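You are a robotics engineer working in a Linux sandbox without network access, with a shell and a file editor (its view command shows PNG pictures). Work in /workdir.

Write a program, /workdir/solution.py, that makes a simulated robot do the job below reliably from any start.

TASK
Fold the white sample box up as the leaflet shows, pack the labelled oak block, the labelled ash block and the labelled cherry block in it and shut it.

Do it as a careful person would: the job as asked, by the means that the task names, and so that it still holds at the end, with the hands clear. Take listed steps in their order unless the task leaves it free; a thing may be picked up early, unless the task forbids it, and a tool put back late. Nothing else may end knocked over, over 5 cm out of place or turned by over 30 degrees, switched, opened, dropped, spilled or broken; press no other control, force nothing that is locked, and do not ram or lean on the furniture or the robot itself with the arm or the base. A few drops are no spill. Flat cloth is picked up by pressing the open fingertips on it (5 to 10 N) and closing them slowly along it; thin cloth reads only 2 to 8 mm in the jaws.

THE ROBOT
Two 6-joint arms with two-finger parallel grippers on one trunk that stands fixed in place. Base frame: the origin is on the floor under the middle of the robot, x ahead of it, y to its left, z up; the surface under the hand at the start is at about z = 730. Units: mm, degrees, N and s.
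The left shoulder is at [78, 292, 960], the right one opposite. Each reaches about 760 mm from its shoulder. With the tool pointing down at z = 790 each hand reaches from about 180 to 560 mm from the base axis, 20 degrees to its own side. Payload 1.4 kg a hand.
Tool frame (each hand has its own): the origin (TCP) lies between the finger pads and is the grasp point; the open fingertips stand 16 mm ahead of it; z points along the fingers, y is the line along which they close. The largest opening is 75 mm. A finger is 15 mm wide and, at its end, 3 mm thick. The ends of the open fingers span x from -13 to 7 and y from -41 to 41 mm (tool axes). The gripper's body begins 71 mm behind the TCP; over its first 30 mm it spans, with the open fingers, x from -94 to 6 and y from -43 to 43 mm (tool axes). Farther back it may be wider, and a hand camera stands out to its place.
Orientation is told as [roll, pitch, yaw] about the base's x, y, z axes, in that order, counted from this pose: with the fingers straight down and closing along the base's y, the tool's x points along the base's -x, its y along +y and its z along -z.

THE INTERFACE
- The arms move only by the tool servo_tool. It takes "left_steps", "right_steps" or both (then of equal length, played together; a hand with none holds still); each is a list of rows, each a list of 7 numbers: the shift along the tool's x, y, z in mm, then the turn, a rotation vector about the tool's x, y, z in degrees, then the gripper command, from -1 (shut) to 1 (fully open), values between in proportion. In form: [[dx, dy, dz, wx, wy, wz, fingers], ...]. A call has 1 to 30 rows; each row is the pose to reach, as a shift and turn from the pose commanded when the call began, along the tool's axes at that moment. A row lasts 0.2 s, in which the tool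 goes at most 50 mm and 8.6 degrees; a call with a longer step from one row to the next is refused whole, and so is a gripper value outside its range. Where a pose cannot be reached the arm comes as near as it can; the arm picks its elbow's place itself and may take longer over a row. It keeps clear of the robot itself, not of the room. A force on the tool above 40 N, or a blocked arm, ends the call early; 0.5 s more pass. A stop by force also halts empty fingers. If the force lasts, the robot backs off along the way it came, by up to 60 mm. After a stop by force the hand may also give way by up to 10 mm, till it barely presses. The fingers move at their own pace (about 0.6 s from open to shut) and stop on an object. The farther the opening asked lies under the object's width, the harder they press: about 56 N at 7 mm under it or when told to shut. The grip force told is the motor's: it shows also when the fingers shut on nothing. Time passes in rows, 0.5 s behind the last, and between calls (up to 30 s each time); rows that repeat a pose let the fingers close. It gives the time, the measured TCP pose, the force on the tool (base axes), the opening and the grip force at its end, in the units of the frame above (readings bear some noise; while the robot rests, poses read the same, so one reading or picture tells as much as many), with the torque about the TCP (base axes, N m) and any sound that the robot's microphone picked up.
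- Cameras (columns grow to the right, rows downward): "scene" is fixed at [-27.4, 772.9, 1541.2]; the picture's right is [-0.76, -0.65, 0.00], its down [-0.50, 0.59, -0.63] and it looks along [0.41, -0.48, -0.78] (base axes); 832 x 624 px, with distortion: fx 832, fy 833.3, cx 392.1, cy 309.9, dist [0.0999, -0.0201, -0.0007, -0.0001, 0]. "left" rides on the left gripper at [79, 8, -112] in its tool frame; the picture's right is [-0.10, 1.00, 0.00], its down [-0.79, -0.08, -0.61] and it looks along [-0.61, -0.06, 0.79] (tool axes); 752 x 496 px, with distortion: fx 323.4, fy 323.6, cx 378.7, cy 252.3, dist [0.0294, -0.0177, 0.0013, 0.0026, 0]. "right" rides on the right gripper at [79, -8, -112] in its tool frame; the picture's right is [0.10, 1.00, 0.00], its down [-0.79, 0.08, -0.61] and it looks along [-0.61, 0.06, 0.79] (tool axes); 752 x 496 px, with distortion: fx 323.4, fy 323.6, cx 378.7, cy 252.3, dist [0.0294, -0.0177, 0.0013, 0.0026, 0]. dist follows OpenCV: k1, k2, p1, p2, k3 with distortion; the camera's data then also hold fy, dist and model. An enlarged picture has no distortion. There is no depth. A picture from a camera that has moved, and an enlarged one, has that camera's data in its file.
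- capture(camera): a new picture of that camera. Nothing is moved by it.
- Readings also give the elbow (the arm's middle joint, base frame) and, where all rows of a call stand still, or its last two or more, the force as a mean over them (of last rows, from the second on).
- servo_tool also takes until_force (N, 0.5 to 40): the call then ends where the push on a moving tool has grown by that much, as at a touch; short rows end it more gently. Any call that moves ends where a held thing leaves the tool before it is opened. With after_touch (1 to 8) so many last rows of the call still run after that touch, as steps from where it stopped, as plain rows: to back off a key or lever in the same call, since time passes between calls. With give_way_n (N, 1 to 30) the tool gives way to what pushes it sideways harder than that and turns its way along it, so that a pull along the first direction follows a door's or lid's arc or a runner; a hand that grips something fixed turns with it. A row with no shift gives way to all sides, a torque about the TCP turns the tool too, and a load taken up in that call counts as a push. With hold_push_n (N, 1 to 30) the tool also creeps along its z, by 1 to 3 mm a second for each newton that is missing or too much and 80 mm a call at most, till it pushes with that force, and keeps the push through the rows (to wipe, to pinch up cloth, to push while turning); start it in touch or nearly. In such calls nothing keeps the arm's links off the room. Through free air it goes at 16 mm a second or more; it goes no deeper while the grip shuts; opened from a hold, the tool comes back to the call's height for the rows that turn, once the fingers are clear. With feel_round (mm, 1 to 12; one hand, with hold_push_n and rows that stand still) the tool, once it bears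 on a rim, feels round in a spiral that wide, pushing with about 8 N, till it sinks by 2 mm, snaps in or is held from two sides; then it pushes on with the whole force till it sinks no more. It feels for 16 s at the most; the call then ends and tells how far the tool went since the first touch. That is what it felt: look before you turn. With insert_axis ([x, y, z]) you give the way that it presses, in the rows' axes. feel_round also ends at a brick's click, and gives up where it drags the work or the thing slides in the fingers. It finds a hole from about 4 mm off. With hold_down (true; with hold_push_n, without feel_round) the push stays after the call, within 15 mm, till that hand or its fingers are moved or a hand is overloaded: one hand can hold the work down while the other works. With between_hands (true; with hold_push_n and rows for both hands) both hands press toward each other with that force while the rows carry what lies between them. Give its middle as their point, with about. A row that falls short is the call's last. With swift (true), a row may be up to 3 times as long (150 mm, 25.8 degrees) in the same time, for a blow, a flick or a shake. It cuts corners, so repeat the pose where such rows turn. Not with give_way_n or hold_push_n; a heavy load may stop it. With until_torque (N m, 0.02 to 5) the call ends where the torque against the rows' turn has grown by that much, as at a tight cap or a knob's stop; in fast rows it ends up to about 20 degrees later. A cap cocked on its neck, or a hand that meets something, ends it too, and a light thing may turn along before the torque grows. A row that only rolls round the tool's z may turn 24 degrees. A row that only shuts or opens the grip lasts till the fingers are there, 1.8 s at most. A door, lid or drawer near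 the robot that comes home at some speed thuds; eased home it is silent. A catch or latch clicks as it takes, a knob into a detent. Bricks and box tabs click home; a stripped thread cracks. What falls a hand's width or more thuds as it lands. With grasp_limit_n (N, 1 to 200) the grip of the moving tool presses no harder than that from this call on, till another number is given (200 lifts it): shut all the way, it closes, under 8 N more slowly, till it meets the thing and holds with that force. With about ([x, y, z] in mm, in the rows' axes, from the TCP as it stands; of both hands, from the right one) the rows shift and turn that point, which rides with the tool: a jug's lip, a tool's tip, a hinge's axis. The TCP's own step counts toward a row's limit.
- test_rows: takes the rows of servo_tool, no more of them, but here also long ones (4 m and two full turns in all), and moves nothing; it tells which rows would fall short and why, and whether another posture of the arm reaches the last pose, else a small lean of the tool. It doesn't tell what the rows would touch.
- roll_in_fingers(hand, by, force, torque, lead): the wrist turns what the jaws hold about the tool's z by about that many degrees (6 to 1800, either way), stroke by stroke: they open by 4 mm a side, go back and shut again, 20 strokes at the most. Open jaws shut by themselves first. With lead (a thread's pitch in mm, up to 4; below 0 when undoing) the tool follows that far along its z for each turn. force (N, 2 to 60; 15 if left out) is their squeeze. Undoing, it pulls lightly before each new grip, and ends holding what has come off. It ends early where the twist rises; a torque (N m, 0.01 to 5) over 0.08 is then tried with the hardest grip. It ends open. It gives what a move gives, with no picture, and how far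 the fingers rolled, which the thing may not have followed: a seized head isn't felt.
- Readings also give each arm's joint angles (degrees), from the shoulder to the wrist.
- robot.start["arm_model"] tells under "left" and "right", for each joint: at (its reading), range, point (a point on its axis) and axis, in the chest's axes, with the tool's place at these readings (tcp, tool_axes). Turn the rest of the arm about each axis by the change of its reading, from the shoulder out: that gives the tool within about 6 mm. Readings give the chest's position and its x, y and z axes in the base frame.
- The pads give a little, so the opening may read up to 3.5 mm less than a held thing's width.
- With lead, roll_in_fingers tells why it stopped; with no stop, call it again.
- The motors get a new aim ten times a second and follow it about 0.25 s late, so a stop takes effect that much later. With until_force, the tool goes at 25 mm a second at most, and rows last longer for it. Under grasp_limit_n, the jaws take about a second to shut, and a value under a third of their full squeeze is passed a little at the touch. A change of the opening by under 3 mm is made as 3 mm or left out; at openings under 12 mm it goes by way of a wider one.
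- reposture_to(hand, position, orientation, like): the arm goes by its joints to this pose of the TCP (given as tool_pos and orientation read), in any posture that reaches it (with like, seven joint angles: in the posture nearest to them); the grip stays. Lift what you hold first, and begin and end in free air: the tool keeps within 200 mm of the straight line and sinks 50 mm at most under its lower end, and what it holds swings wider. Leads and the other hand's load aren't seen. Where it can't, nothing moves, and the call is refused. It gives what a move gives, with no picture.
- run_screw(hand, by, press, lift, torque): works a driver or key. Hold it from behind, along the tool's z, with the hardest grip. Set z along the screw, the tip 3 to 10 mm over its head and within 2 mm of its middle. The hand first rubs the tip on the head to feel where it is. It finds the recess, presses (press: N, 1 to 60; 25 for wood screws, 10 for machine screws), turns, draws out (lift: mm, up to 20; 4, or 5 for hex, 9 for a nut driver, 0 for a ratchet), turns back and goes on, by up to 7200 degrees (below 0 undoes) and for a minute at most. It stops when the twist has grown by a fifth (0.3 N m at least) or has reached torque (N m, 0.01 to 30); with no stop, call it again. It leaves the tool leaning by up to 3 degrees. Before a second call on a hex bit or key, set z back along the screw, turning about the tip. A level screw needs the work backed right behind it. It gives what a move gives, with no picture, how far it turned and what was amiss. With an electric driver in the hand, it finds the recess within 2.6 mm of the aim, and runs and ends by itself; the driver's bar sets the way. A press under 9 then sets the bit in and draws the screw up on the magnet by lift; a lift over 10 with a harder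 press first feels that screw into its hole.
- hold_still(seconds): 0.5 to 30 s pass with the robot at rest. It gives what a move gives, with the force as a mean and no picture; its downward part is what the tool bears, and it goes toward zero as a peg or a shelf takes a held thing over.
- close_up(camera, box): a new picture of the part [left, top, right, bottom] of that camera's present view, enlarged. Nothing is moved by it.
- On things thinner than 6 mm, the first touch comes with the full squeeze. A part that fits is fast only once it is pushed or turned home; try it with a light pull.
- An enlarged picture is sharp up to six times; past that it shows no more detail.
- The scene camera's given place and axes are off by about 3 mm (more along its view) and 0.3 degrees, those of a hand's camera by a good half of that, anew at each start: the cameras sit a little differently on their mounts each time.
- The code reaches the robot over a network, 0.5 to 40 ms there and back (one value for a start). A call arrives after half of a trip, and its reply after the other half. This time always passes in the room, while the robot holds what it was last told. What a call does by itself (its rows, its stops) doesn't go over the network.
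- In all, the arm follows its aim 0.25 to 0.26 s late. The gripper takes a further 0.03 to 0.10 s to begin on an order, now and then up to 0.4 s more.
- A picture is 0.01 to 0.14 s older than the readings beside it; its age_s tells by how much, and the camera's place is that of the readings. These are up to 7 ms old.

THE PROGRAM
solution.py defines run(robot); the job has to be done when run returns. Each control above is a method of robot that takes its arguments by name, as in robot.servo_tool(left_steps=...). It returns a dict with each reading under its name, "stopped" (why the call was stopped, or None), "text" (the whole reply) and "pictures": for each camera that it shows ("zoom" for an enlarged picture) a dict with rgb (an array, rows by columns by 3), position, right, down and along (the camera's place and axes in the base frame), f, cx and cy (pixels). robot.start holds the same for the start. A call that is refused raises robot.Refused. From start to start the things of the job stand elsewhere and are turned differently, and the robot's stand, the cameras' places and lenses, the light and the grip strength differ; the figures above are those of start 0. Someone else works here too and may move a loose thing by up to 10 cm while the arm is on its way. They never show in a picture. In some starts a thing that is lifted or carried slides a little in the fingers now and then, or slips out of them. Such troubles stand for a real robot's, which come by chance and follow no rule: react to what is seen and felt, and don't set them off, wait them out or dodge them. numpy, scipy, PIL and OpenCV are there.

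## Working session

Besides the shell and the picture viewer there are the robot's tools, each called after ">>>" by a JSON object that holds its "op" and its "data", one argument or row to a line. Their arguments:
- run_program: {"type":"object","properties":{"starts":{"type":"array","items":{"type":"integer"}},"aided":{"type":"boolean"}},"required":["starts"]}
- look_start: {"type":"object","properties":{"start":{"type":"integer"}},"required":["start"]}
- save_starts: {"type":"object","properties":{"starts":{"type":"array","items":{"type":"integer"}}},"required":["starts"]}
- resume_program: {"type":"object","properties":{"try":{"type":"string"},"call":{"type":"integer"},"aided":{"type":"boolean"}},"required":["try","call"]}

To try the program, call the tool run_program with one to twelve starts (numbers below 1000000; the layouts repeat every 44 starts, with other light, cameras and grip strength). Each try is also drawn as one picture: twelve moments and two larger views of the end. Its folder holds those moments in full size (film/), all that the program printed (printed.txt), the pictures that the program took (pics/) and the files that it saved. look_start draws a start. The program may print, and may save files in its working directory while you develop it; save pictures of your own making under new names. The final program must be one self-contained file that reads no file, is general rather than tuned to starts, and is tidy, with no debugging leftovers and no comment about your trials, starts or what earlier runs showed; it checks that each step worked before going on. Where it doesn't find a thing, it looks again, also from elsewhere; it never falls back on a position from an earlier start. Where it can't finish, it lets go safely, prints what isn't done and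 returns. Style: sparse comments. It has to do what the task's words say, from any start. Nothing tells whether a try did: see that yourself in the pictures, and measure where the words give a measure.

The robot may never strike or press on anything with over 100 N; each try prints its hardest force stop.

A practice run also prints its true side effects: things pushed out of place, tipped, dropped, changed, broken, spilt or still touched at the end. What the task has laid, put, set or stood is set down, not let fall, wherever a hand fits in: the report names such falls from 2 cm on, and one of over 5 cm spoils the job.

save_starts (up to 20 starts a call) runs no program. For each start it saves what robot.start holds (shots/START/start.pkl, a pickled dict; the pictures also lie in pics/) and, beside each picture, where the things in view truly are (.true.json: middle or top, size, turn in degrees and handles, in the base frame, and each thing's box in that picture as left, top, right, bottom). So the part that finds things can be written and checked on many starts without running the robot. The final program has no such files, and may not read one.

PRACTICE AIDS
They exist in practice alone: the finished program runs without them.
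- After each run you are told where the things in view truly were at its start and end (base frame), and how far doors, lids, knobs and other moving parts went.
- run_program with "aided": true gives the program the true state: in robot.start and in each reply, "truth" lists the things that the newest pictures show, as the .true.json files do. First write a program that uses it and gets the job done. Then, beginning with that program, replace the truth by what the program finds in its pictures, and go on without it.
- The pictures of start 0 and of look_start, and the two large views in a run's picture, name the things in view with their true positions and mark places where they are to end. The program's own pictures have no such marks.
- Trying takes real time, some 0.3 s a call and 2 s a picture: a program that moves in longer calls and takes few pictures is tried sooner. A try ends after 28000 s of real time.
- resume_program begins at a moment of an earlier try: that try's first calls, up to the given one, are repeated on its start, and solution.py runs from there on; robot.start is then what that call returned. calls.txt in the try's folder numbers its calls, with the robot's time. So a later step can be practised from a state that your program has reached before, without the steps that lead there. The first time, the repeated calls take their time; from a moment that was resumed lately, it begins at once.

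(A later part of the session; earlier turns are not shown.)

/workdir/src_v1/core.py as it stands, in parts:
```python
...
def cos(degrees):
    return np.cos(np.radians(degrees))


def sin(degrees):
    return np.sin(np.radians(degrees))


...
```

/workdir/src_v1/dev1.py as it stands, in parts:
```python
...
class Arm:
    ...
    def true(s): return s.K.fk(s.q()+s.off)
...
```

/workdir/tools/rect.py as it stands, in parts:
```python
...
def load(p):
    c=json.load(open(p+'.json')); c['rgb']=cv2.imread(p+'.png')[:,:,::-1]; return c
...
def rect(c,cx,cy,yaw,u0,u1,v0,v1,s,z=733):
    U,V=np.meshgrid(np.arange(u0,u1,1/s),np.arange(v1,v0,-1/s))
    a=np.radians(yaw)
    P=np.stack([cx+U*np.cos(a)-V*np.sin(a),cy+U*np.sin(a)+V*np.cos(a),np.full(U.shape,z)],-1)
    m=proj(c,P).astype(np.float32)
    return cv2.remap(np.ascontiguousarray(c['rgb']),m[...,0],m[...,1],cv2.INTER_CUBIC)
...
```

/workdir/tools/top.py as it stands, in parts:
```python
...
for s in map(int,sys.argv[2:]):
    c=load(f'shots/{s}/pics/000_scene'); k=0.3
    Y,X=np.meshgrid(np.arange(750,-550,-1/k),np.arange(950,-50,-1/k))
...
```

```bash
cd /workdir; cat tools/cal1.py tools/cal2.py tools/rect.py tools/mont.py tools/last.sh; ls runs | tail -12; ls runs/068_start0 runs/068_start0/pics | head -30; du -sh runs; df -h /workdir | tail -1
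```

```text
import sys,pickle; sys.path.insert(0,'tools')
from rect import *
from scipy.optimize import least_squares
from scipy.ndimage import map_coordinates
exec(open('src/dev0.py').read()); exec(open('src/model.py').read())
def camT(c):
    R=np.array([c['right'],c['down'],c['along']]).T; U,_,V=np.linalg.svd(R); return T(U@V,c['position'])
def pj(c,C,P):
    return proj({**c,'position':C[:3,3],'right':C[:3,0],'down':C[:3,1],'along':C[:3,2]},P)
def fit(c,B,tcp,x0=np.zeros(6),ranges=(36,24,14,8,5,3,3)):
    C0=camT(c); rgb=c['rgb'].astype(np.float32); blue=cv2.GaussianBlur(rgb[...,2],(0,0),0.7); red=cv2.GaussianBlur(rgb[...,0],(0,0),0.7)
    P=np.c_[EDGE_POINTS,np.full(len(EDGE_POINTS),3.)]@B[:3,:3].T+B[:3,3]; N=np.c_[EDGE_NORMALS,0*EDGE_POINTS[:,0]]@B[:3,:3].T
    Tg=np.cross(N,[0,0,1.])
    def Cx(x): R=rv(x[3:]); return T(R,tcp-R@tcp+x[:3])@C0
    x=x0.copy()
    for rg in ranges:
        C=Cx(x); p=pj(c,C,P); t=pj(c,C,P+Tg)-p; t/=np.linalg.norm(t,axis=1)[:,None]; n=np.c_[t[:,1],-t[:,0]]; n*=np.sign(((pj(c,C,P+N)-p)*n).sum(1))[:,None]
        dz=(P-C[:3,3])@C[:3,2]
        ok=(p[:,0]>4)&(p[:,0]<747)&(p[:,1]>4)&(p[:,1]<491)&(dz>30)&(np.linalg.norm(P-C[:3,3],axis=1)<dz*1.8)
        s=np.arange(-rg-3,rg+3.01,0.5); Q=p[:,None]+s[None,:,None]*n[:,None]
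        b=map_coordinates(blue,[Q[...,1],Q[...,0]],order=1,mode='nearest'); r=map_coordinates(red,[Q[...,1],Q[...,0]],order=1,mode='nearest')
        G=(b[:,4:-8]-b[:,8:-4]); lev=b[:,:-12]+10; S=G/lev*((r[:,12:]-b[:,12:])/(r[:,12:]+10)>0.2)*((r[:,:-12]-b[:,:-12])/(r[:,:-12]+10)<0.25); ss=s[6:-6]
        k=np.argmax(S*np.exp(-0.5*(ss/rg)**2),1); i=np.arange(len(k)); ok&=(S[i,k]>0.1)&(k>0)&(k<len(ss)-1)
        k=np.clip(k,1,len(ss)-2); a,m,e=G[i,k-1],G[i,k],G[i,k+1]; d=ss[k]+0.5*np.clip(0.5*(a-e)/(a-2*m+e-1e-6),-1,1)
        tgt=p+d[:,None]*n
        f=lambda x:np.r_[((pj(c,Cx(x),P[ok])-tgt[ok])*n[ok]).sum(1),x[:3]/6*rg/8,x[3:]/4*rg/8]
        o=least_squares(f,x,loss='cauchy',f_scale=max(0.5,rg/5)); x=o.x
    r=o.fun[:-6]; inl=np.abs(r)<1.2
    return x,Cx(x),inl.sum(),ok.sum(),r[inl].std(),np.linalg.inv(o.jac.T@o.jac),(pj(c,Cx(x),P),tgt[ok][inl],P[ok][inl],n[ok][inl])
if __name__=='__main__':
    d=sys.argv[1]; L=piclog(d); B=T(rv([0,0,float(sys.argv[4])]),[float(sys.argv[2]),float(sys.argv[3]),730]); out=[]
    for r in L:
        if r['kind'] in('cap left','cap right'):
            h=r['kind'][4:]; c=load(r['file']); M=pose(r,h)
            best=None
            for x0 in [np.zeros(6)]+[np.r_[0,0,0,v] for v in np.r_[np.eye(3),-np.eye(3)]*4]:
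                o=fit(c,B,M[:3,3],x0)
                if best is None or o[2]>best[2]: best=o
            x,C,ni,no,sd,cov,v=best
            print(r['n'],h,x.round(1),'tool rot',(M[:3,:3].T@x[3:]).round(1),ni,no,round(sd,2),(np.sqrt(np.diag(cov))*0.5).round(1)[:3],np.round(r[h+'_joint angles']).astype(int)[[0,1,3,4,5,6]])
            out.append((h,r,x,cov,ni,v,{k:c[k] for k in c if k!='rgb'}))
            im=c['rgb'][:,:,::-1].copy()
            for p in v[0]: 
                if np.abs(p).max()<2000: cv2.circle(im,tuple(np.round(p).astype(int)),1,(0,0,255),-1)
            cv2.imwrite(f"view/f{r['n']:03d}.png",im)
    pickle.dump(out,open(d+'/cal.pkl','wb'))
import sys,pickle; sys.path.insert(0,'tools')
from scipy.optimize import least_squares
exec(open('src/dev0.py').read())
np.set_printoptions(suppress=True,linewidth=170)
st=pickle.load(open('shots/0/start.pkl','rb')); out=pickle.load(open(sys.argv[1]+'/cal.pkl','rb'))
IDX=[0,1,3,4,5,6]
def chain(h,q):
    m=st['arm_model'][h]; M=T(p=(0,0,960)); A=[];P=[];F=[]
    for k,i in enumerate(IDX):
        a=np.array(m['axis'][i]);a/=np.linalg.norm(a);p=np.array(m['point'][i]);A.append(M[:3,:3]@a);P.append(M[:3,:3]@p+M[:3,3]);R=rv(a*(q[k]-m['at'][i]));M=M@T(R,p-R@p)
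    return M@T(np.array(m['tool_axes']).T,m['tcp']),np.array(A),np.array(P)
def grav(h,q):
    M,A,P=chain(h,q); tau=np.zeros(6)
    coms=[(1,1.47,(P[1]+P[2])/2),(2,0.98,(P[2]+P[3])/2),(3,0.47,P[4]),(4,0.4,P[5]-M[:3,2]*-0+M[:3,2]*-25),(5,0.5,M[:3,3]+M[:3,:3]@[-40,0,-90])]
    for k,m,c in coms:
        for j in range(k+1): tau[j]+=A[j]@np.cross((c-P[j])/1000,[0,0,-9.81*m])
    return tau
for h in ('left','right'):
    D=[o for o in out if o[0]==h]
    if not D: continue
    for name,use in (('off+cam',[0,1]),('+grav',[0,1,2]),('+sign',[0,1,2,3]),('+fric',[0,1,2,4]),('+all',[0,1,2,3,4])):
        def res(p,raw=False):
            p=p.reshape(5,6)*np.isin(np.arange(5),use)[:,None]; R=[]
            for _,r,x,cov,ni,v,c in D:
                q=np.array(r[h+'_joint angles'])[IDX]; M0,A,P=chain(h,q); g=grav(h,q)
                tau=np.array([A[j]@(np.cross((M0[:3,3]-P[j])/1000,r[h+'_force'])+np.array(r[h+'_ft_torque'])) for j in range(6)])
                M1=chain(h,q+p[0]+p[2]*g+p[3]*np.tanh(g/0.1)+p[4]*np.tanh(tau/[.5,.5,.5,.1,.1,.1]))[0]@T(rv(p[1,3:]),p[1,:3])
                e=np.r_[M1[:3,3]-M0[:3,3],Rot.from_matrix(M1[:3,:3]@M0[:3,:3].T).as_rotvec(degrees=True)]-x
                R.append(e if raw else e/[.5,.5,.5,.15,.15,.15])
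            return np.array(R) if raw else np.r_[np.ravel(R),p[0]/3,p[1]/[2,2,2,.4,.4,.4],p[2]/.5,p[3]/.5,p[4]/.3]
        o=least_squares(res,np.zeros(30)); e=res(o.x,True)
        print(h,name,'rms',np.sqrt((e**2).mean(0)).round(2),'max',np.abs(e).max(0).round(1)); print(o.x.reshape(5,6)[use].round(2))
    print('grav range',np.min([grav(h,np.array(o[1][h+'_joint angles'])[IDX]) for o in D],0).round(1),np.max([grav(h,np.array(o[1][h+'_joint angles'])[IDX]) for o in D],0).round(1))
    # stiffness: torque against command offset
    X=[];Y=[]
    for _,r,*_ in D:
        q=np.array(r[h+'_joint angles'])[IDX]; M0,A,P=chain(h,q); J=np.array([np.r_[np.cross(A[j],M0[:3,3]-P[j])/1000,A[j]] for j in range(6)]).T
        C=r['cmd'][h]; M=pose(r,h); dq=np.linalg.solve(J,np.r_[(C[:3,3]-M[:3,3])/1000,Rot.from_matrix(C[:3,:3]@M[:3,:3].T).as_rotvec()])
        X.append(np.degrees(dq)); Y.append(J.T@np.r_[r[h+'_force'],r[h+'_ft_torque']])
    print(np.c_[np.array(X),np.array(Y)].round(2))
import json,numpy as np,cv2,sys
def load(p):
    c=json.load(open(p+'.json')); c['rgb']=cv2.imread(p+'.png')[:,:,::-1]; return c
def proj(c,P):
    d=P-np.array(c['position'])
    x=d@np.array(c['right']);y=d@np.array(c['down']);z=d@np.array(c['along'])
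    x=x/z;y=y/z
    if 'dist' in c:
        k1,k2,p1,p2,k3=c['dist'];r2=x*x+y*y;g=1+k1*r2+k2*r2*r2
        x,y=x*g+2*p1*x*y+p2*(r2+2*x*x),y*g+p1*(r2+2*y*y)+2*p2*x*y
    return np.stack([c['f']*x+c['cx'],c.get('fy',c['f'])*y+c['cy']],-1)
def rect(c,cx,cy,yaw,u0,u1,v0,v1,s,z=733):
    U,V=np.meshgrid(np.arange(u0,u1,1/s),np.arange(v1,v0,-1/s))
    a=np.radians(yaw)
    P=np.stack([cx+U*np.cos(a)-V*np.sin(a),cy+U*np.sin(a)+V*np.cos(a),np.full(U.shape,z)],-1)
    m=proj(c,P).astype(np.float32)
    return cv2.remap(np.ascontiguousarray(c['rgb']),m[...,0],m[...,1],cv2.INTER_CUBIC)
def pics(d):
    import glob
    return [f[:-4] for f in sorted(glob.glob(d+'/pics/*.png'),key=lambda f:int(f.split('/')[-1].split('_')[0])) if not f.split('/')[-1].startswith('000')]
def piclog(d):
    import pickle
    L=pickle.load(open(d+'/log.pkl','rb')); C=[r for r in L if r['kind'].startswith(('cap','zoom'))]
    for r,f in zip(C,pics(d)[-len(C):]): r['file']=f
    return L
import sys
from PIL import Image, ImageDraw
def mont(files,out,cols=3,w=640):
    ims=[Image.open(f).convert('RGB') for f in files]
    h=max(int(i.height*w/i.width) for i in ims)
    rows=(len(ims)+cols-1)//cols
    W=Image.new('RGB',(w*cols,h*rows))
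    for k,(i,f) in enumerate(zip(ims,files)):
        i=i.resize((w,int(i.height*w/i.width)),Image.LANCZOS)
        ImageDraw.Draw(i).text((3,3),f.split('/')[-1],fill=(255,0,255))
        W.paste(i,((k%cols)*w,(k//cols)*h))
    W.save(out,quality=90)
if __name__=='__main__':
    mont(sys.argv[4:],sys.argv[1],int(sys.argv[2]),int(sys.argv[3]))
#!/bin/bash
# last.sh cols width [sed selection] : montage of the newest run's pictures
d=${RUN:-$(ls -d runs/* | tail -1)}; rm -f view/a.jpg
python3 tools/mont.py view/a.jpg $1 $2 $(ls $d/pics/*.png | grep -v /000_ | sort -V | sed -n "${3:-p}")
059_start6
060_start0
061_start0
062_start0
063_start0
064_start0
065_start0
066_start0
067_start0
068_start0
069_start0
070_start0
runs/068_start0:
calls.txt
film
film.png
log.pkl
pics
printed.txt
solution.py

runs/068_start0/pics:
638_left.json
638_left.png
639_left.json
639_left.png
649_left.json
649_left.png
651_left.json
651_left.png
659_left.json
659_left.png
663_left.json
663_left.png
674_left.json
674_left.png
677_left.json
677_left.png
679_left.json
679_left.png
681_left.json
681_left.png
877M	runs
/dev/vda        252G  2.5G   79G   4% /
```

```bash
cd /workdir; f(){ ls runs/$1_start0/pics/*.png | grep -v /000_ | sort -V | sed -n "$2"; }; python3 tools/mont.py view/a.jpg 3 620 $(f 035 '3p;8p;12p') $(f 042 '3p;6p') $(f 057 '$p') $(f 068 '$p') $(f 069 '1p;2p'); cat shots/0/pics/000_scene.true.json | head -c 2500
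```

```text
{"time_s": 0.0, "things": [{"name": "white sample box", "centre": [336.0, 246.0, 731.0], "size": [193.0, 173.0, 3.0], "yaw": -7.0, "tilt": 0, "foot_top_z": [730.0, 733.0], "box": [339, 250, 550, 417]}, {"name": "labelled oak block", "centre": [517.0, -143.0, 751.0], "size": [110.0, 42.0, 18.0], "yaw": 71.0, "tilt": 0, "foot_top_z": [742.0, 760.0]}, {"name": "white sample box inside", "top": [336.0, 248.0, 733.0], "size": [166.0, 136.0], "yaw": -7.0}, {"name": "labelled ash block", "centre": [441.0, -117.0, 751.0], "size": [110.0, 42.0, 18.0], "yaw": 71.0, "tilt": 0, "foot_top_z": [742.0, 760.0], "box": [525, 117, 581, 157]}, {"name": "labelled cherry block", "centre": [366.0, -90.0, 751.0], "size": [110.0, 42.0, 18.0], "yaw": 71.0, "tilt": 0, "foot_top_z": [742.0, 760.0], "box": [534, 139, 616, 192]}, {"name": "order board", "centre": [441.0, -117.0, 736.0], "size": [140.0, 250.0, 12.0], "yaw": 71.0, "tilt": 0, "foot_top_z": [730.0, 742.0], "box": [455, 112, 634, 213]}, {"name": "white sample box inner wall", "centre": [317.0, 82.0, 731.0], "handles": [[315.0, 67.0, 731.0]], "moves": "turns", "axis": [-0.99, 0.11, 0.0], "pivot": [320.0, 106.0, 731.0], "now": 0.0, "shut_open": [90.0, 0.0], "box": [468, 215, 599, 310]}, {"name": "white sample box front wall", "centre": [324.0, 136.0, 731.0], "moves": "turns", "axis": [-0.99, 0.11, 0.0], "pivot": [326.0, 160.0, 731.0], "now": -0.0, "shut_open": [90.0, 0.0], "box": [439, 231, 577, 334]}, {"name": "white sample box wall top", "centre": [320.0, 109.0, 731.0], "moves": "turns", "axis": [-0.99, 0.11, 0.0], "pivot": [321.0, 112.0, 731.0], "now": -0.0, "shut_open": [90.0, 0.0], "box": [466, 231, 577, 312]}, {"name": "white sample box left front ear", "centre": [204.0, 148.0, 731.0], "handles": [[211.0, 125.0, 731.0]],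 "moves": "turns", "axis": [-0.99, 0.11, 0.0], "pivot": [206.0, 177.0, 731.0], "now": -0.0, "shut_open": [90.0, 0.0], "box": [550, 311, 596, 351]}, {"name": "white sample box left side", "centre": [216.0, 260.0, 731.0], "moves": "turns", "axis": [0.11, 0.99, 0.0], "pivot": [240.0, 257.0, 731.0], "now": 0.0, "shut_open": [90.0, 0.0], "box": [452, 336, 569, 444]}, {"name": "white sample box right front ear", "centre": [443.0, 121.0, 731.0], "handles": [[436.0, 99.0, 731.0]], "moves": "turns", "axis": [-0.99, 0.11, 0.0], "pivot": [447.0, 150.0, 731.0], "now": -0.0, "shut_open": [90.0, 0.0], "box": [413, 215, 466, 250]}, {"name": "white sample box right side", "centre": [456.0, 232.0, 731.0], "moves": "turn
```

View /workdir/view/a.jpg

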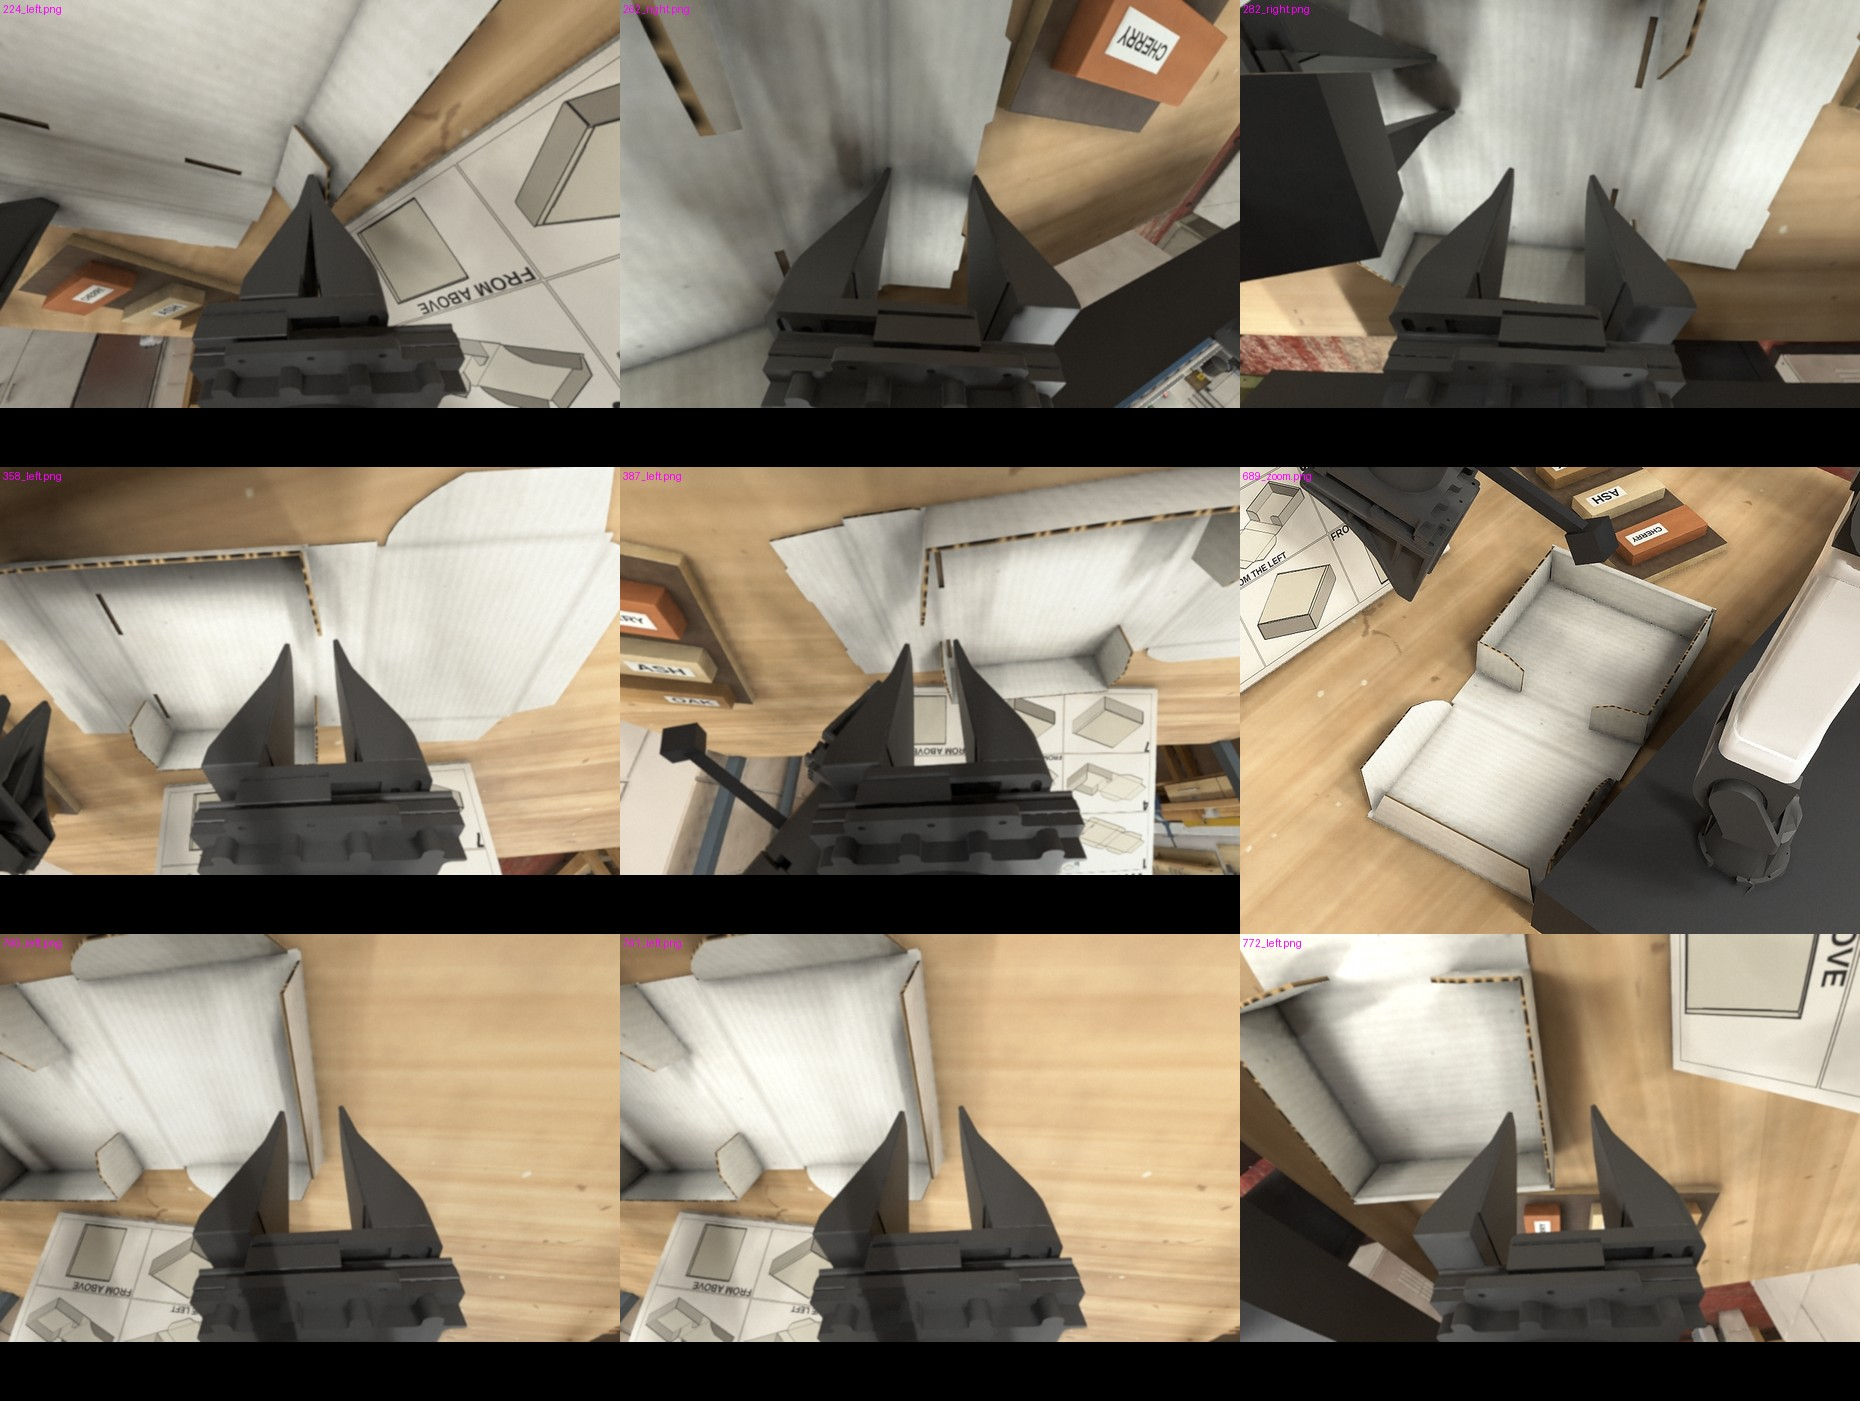

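```bash
cd /workdir; python3 tools/mont.py view/a.jpg 8 250 $(for i in $(seq 0 43); do echo shots/$i/pics/000_scene.png; done)
```

```text
(no output)
```

View /workdir/view/a.jpg

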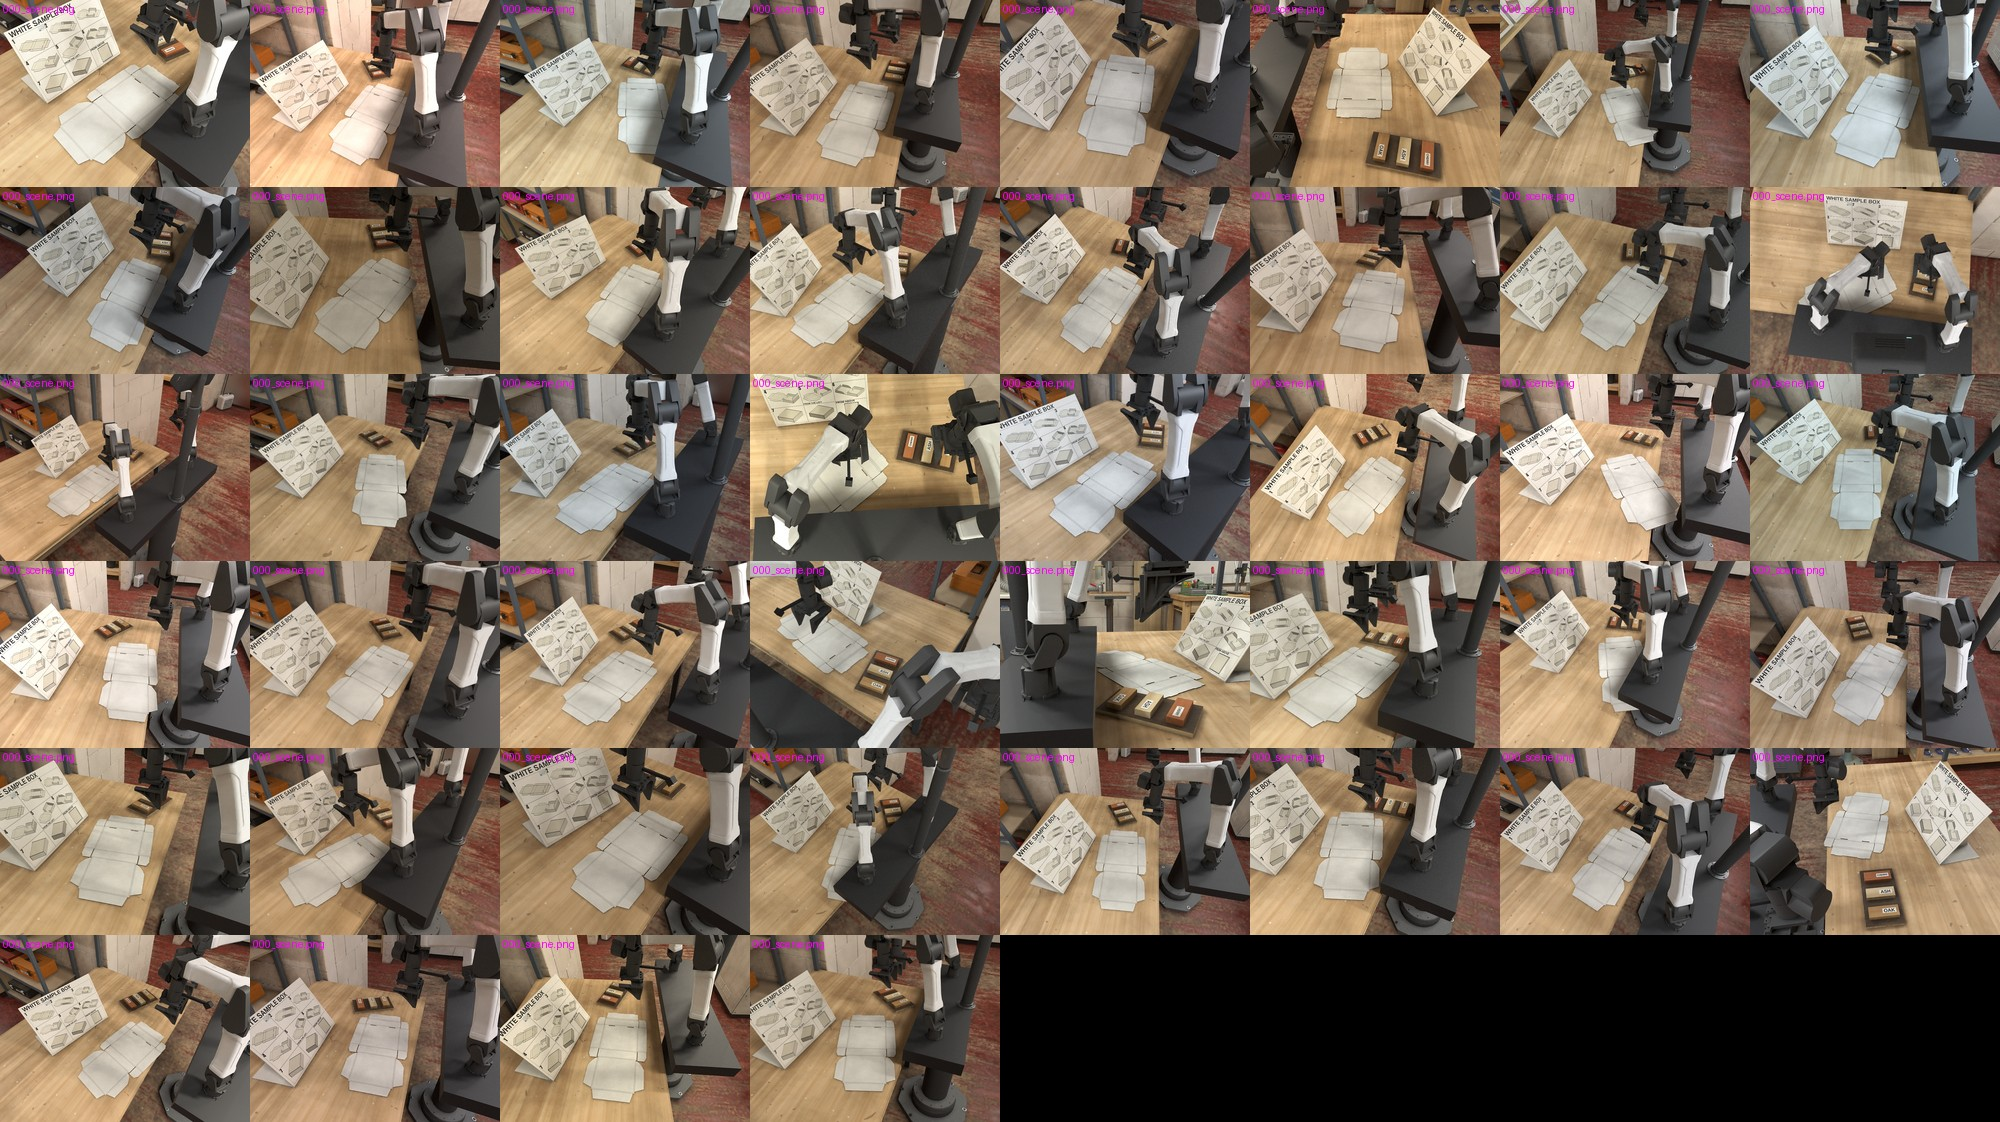

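```bash
cd /workdir; cat > /tmp/lab.py <<'E'
import sys; sys.path.insert(0,'tools')
from rect import *
ims=[]
for s in (5,39,28,17,24,40,41,43,27,22):
    c=load(f'shots/{s}/pics/000_scene'); tr=json.load(open(f'shots/{s}/pics/000_scene.true.json'))['things']
    b=[t for t in tr if t['name']=='order board'][0]
    im=rect(c,*b['centre'][:2],b['yaw'],-90,90,-140,140,2,760)
    for t in tr:
        if 'block' in t['name']:
            a=np.radians(b['yaw']); d=np.subtract(t['centre'],b['centre']); u,v=d[0]*np.cos(a)+d[1]*np.sin(a),-d[0]*np.sin(a)+d[1]*np.cos(a)
            print(s,t['name'][9:12],round(u),round(v),t['yaw']-b['yaw'],t['size'],end=' | ')
            cv2.rectangle(im,(int((u+90-55)*2),int((140-v-21)*2)),(int((u+90+55)*2),int((140-v+21)*2)),(0,255,0),1)
    print(); ims.append(im)
cv2.imwrite('view/a.jpg',np.vstack([np.hstack(ims[:5]),np.hstack(ims[5:])])[:,:,::-1])
E
python3 /tmp/lab.py; python3 -c "
import pickle; s=pickle.load(open('/workdir/shots/3/start.pkl','rb'))
print({k:(v if k!='rgb' else v.shape) for k,v in s['pictures']['left'].items()}); print(s.keys()); print(s['left_joint angles'],s['left_tool_pos'],s['left_orientation'])"; grep -h -o '"name": "[^"]*"' shots/*/pics/*.true.json | sort | uniq -c; python3 -c "import cv2,scipy,numpy;print(cv2.__version__,scipy.__version__,numpy.__version__)"
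```

```text
{'position': array([ 231.1,  250.7, 1123.4]), 'right': array([ 0.1013,  0.9949, -0.0048]), 'down': array([ 0.7831, -0.0768,  0.6172]), 'along': array([ 0.6136, -0.0664, -0.7868]), 'f': 323.4, 'cx': 378.7, 'cy': 252.3, 'fy': 323.6, 'dist': array([ 0.0294, -0.0177,  0.0013,  0.0026,  0.    ]), 'model': 'radial', 'age_s': 0.037, 'rgb': (496, 752, 3)}
dict_keys(['stopped', 'text', 'time', 'left_tool_pos', 'left_orientation', 'left_force', 'left_ft_torque', 'left_opening', 'left_grasp_force', 'left_joint angles', 'left_elbow', 'right_tool_pos', 'right_orientation', 'right_force', 'right_ft_torque', 'right_opening', 'right_grasp_force', 'right_joint angles', 'right_elbow', 'chest position', 'chest axes', 'pictures', 'arm_model'])
[11.0, 6.5, 0.0, 90.6, 82.5, 89.8, 10.8] [312.4, 242.1, 1011.2] [-0.3, -0.4, -0.2]
    132 "name": "labelled ash block"
    132 "name": "labelled cherry block"
    132 "name": "labelled oak block"
     84 "name": "order board"
    132 "name": "white sample box back wall"
    132 "name": "white sample box front wall"
    132 "name": "white sample box inner wall"
    132 "name": "white sample box inside"
    123 "name": "white sample box left back ear"
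    132 "name": "white sample box left front ear"
     72 "name": "white sample box left lid wing"
    132 "name": "white sample box left side"
     66 "name": "white sample box lid"
     81 "name": "white sample box right back ear"
    105 "name": "white sample box right front ear"
    129 "name": "white sample box right side"
    132 "name": "white sample box wall top"
    132 "name": "white sample box"
4.12.0 1.16.1 2.3.5Traceback (most recent call last):
  File "/tmp/lab.py", line 6, in <module>
    b=[t for t in tr if t['name']=='order board'][0]
      ~~~~~~~~~~~~~~~~~~~~~~~~~~~~~~~~~~~~~~~~~~~^^^
IndexError: list index out of range
```

View /workdir/view/a.jpg

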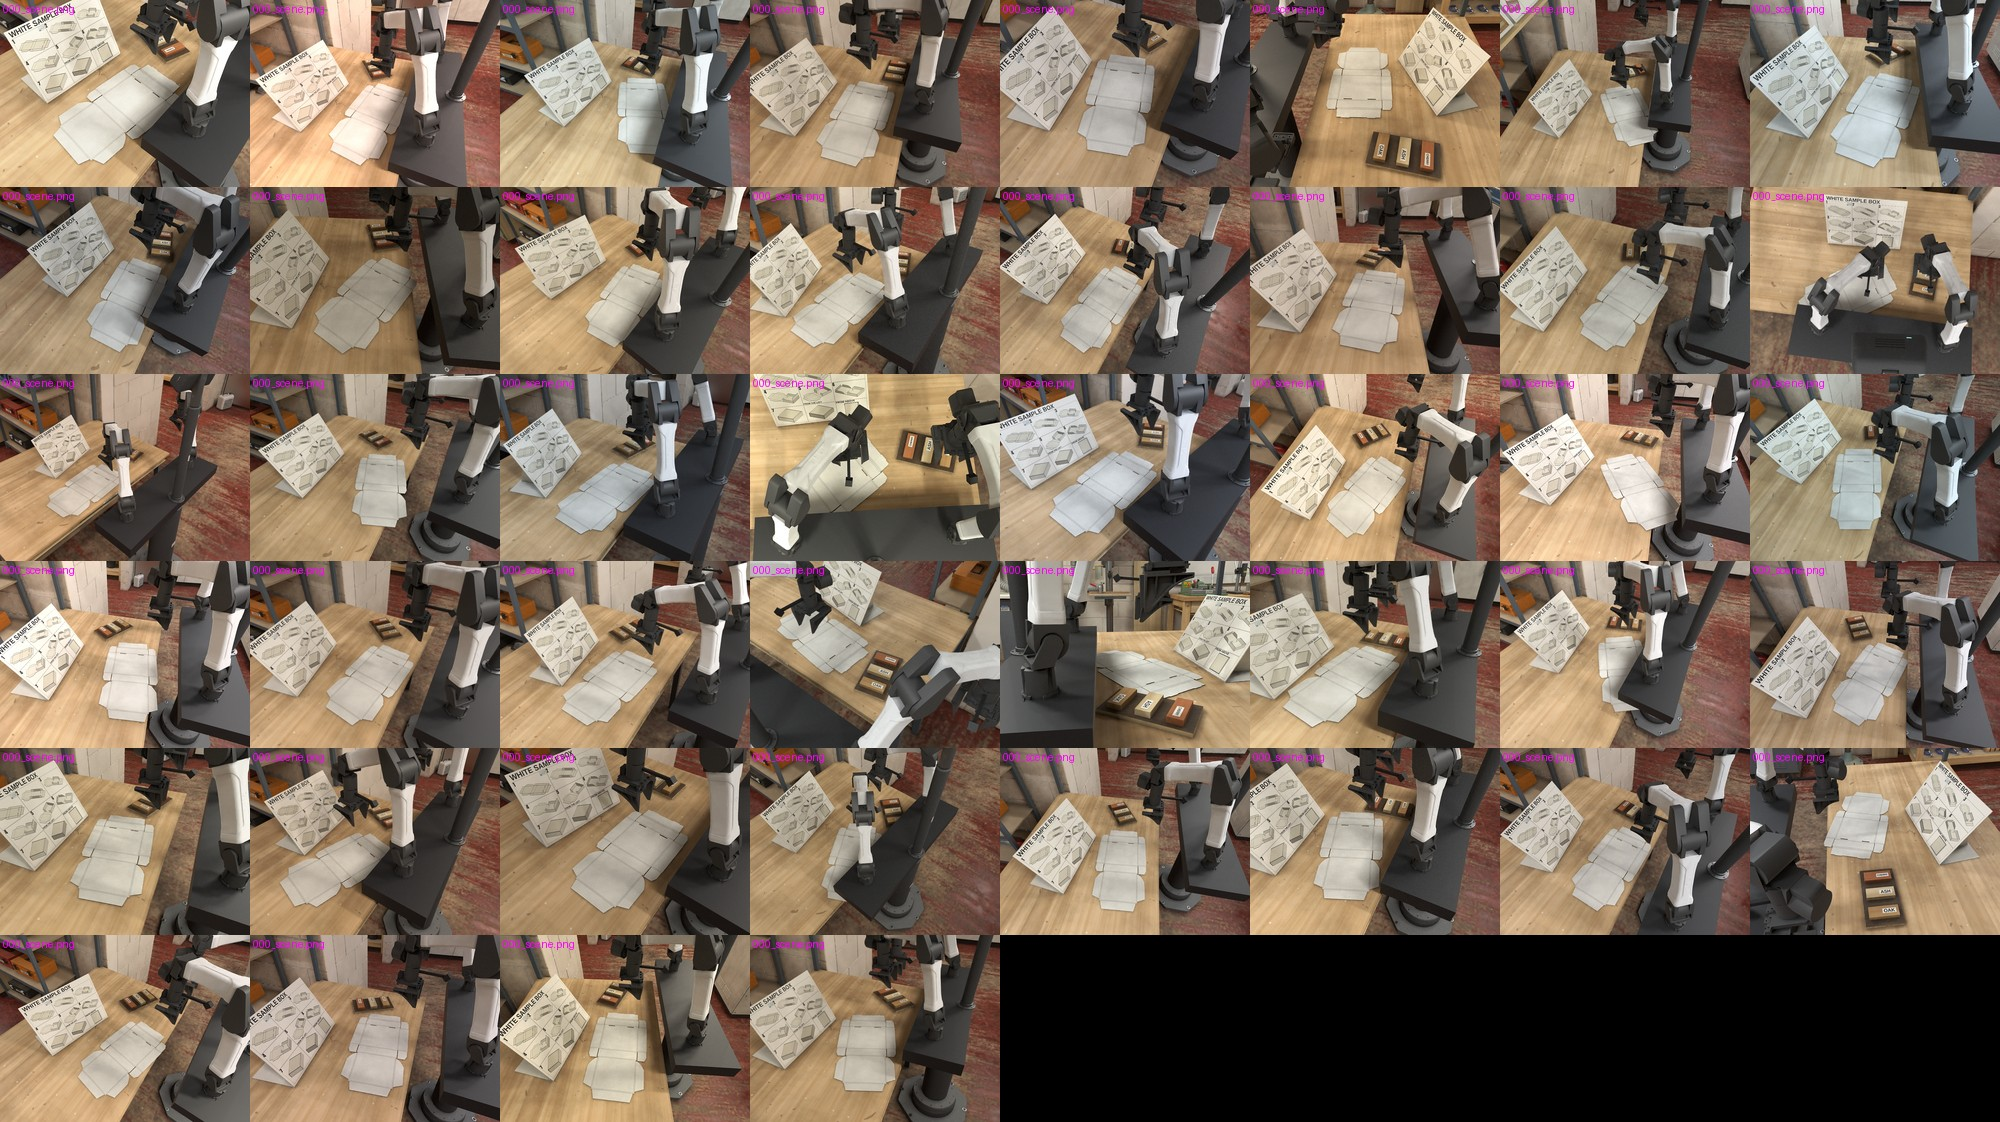

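```bash
cd /workdir; sed -i "s/t\['name'\]=='order board'/'ash' in t['name']/; s/(5,39,28,17,24,40,41,43,27,22)/(5,39,17,24,40,41,43,27,22,36)/" /tmp/lab.py; rm view/a.jpg; python3 /tmp/lab.py
```

```text
5 oak -1 -79 0.0 [110.0, 42.0, 18.0] | 5 ash 0 0 0.0 [110.0, 42.0, 18.0] | 5 che 0 80 0.0 [110.0, 42.0, 18.0] | 
39 oak 0 -80 0.0 [110.0, 42.0, 18.0] | 39 ash 0 0 0.0 [110.0, 42.0, 18.0] | 39 che -1 80 0.0 [110.0, 42.0, 18.0] | 
17 oak 0 -80 0.0 [110.0, 42.0, 18.0] | 17 ash 0 0 0.0 [110.0, 42.0, 18.0] | 17 che 0 80 0.0 [110.0, 42.0, 18.0] | 
24 oak 0 -80 0.0 [110.0, 42.0, 18.0] | 24 ash 0 0 0.0 [110.0, 42.0, 18.0] | 24 che -1 80 0.0 [110.0, 42.0, 18.0] | 
40 oak 0 -80 0.0 [110.0, 42.0, 18.0] | 40 ash 0 0 0.0 [110.0, 42.0, 18.0] | 40 che 0 80 0.0 [110.0, 42.0, 18.0] | 
41 oak 0 -80 0.0 [110.0, 42.0, 18.0] | 41 ash 0 0 0.0 [110.0, 42.0, 18.0] | 41 che 1 80 0.0 [110.0, 42.0, 18.0] | 
43 oak 0 -80 0.0 [110.0, 42.0, 18.0] | 43 ash 0 0 0.0 [110.0, 42.0, 18.0] | 43 che 0 80 0.0 [110.0, 42.0, 18.0] | 
27 oak 0 -80 0.0 [110.0, 42.0, 18.0] | 27 ash 0 0 0.0 [110.0, 42.0, 18.0] | 27 che 1 81 0.0 [110.0, 42.0, 18.0] | 
22 oak 0 -80 0.0 [110.0, 42.0, 18.0] | 22 ash 0 0 0.0 [110.0, 42.0, 18.0] | 22 che 0 80 0.0 [110.0, 42.0, 18.0] | 
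36 oak 0 -80 0.0 [110.0, 42.0, 18.0] | 36 ash 0 0 0.0 [110.0, 42.0, 18.0] | 36 che 0 80 0.0 [110.0, 42.0, 18.0] | 
```

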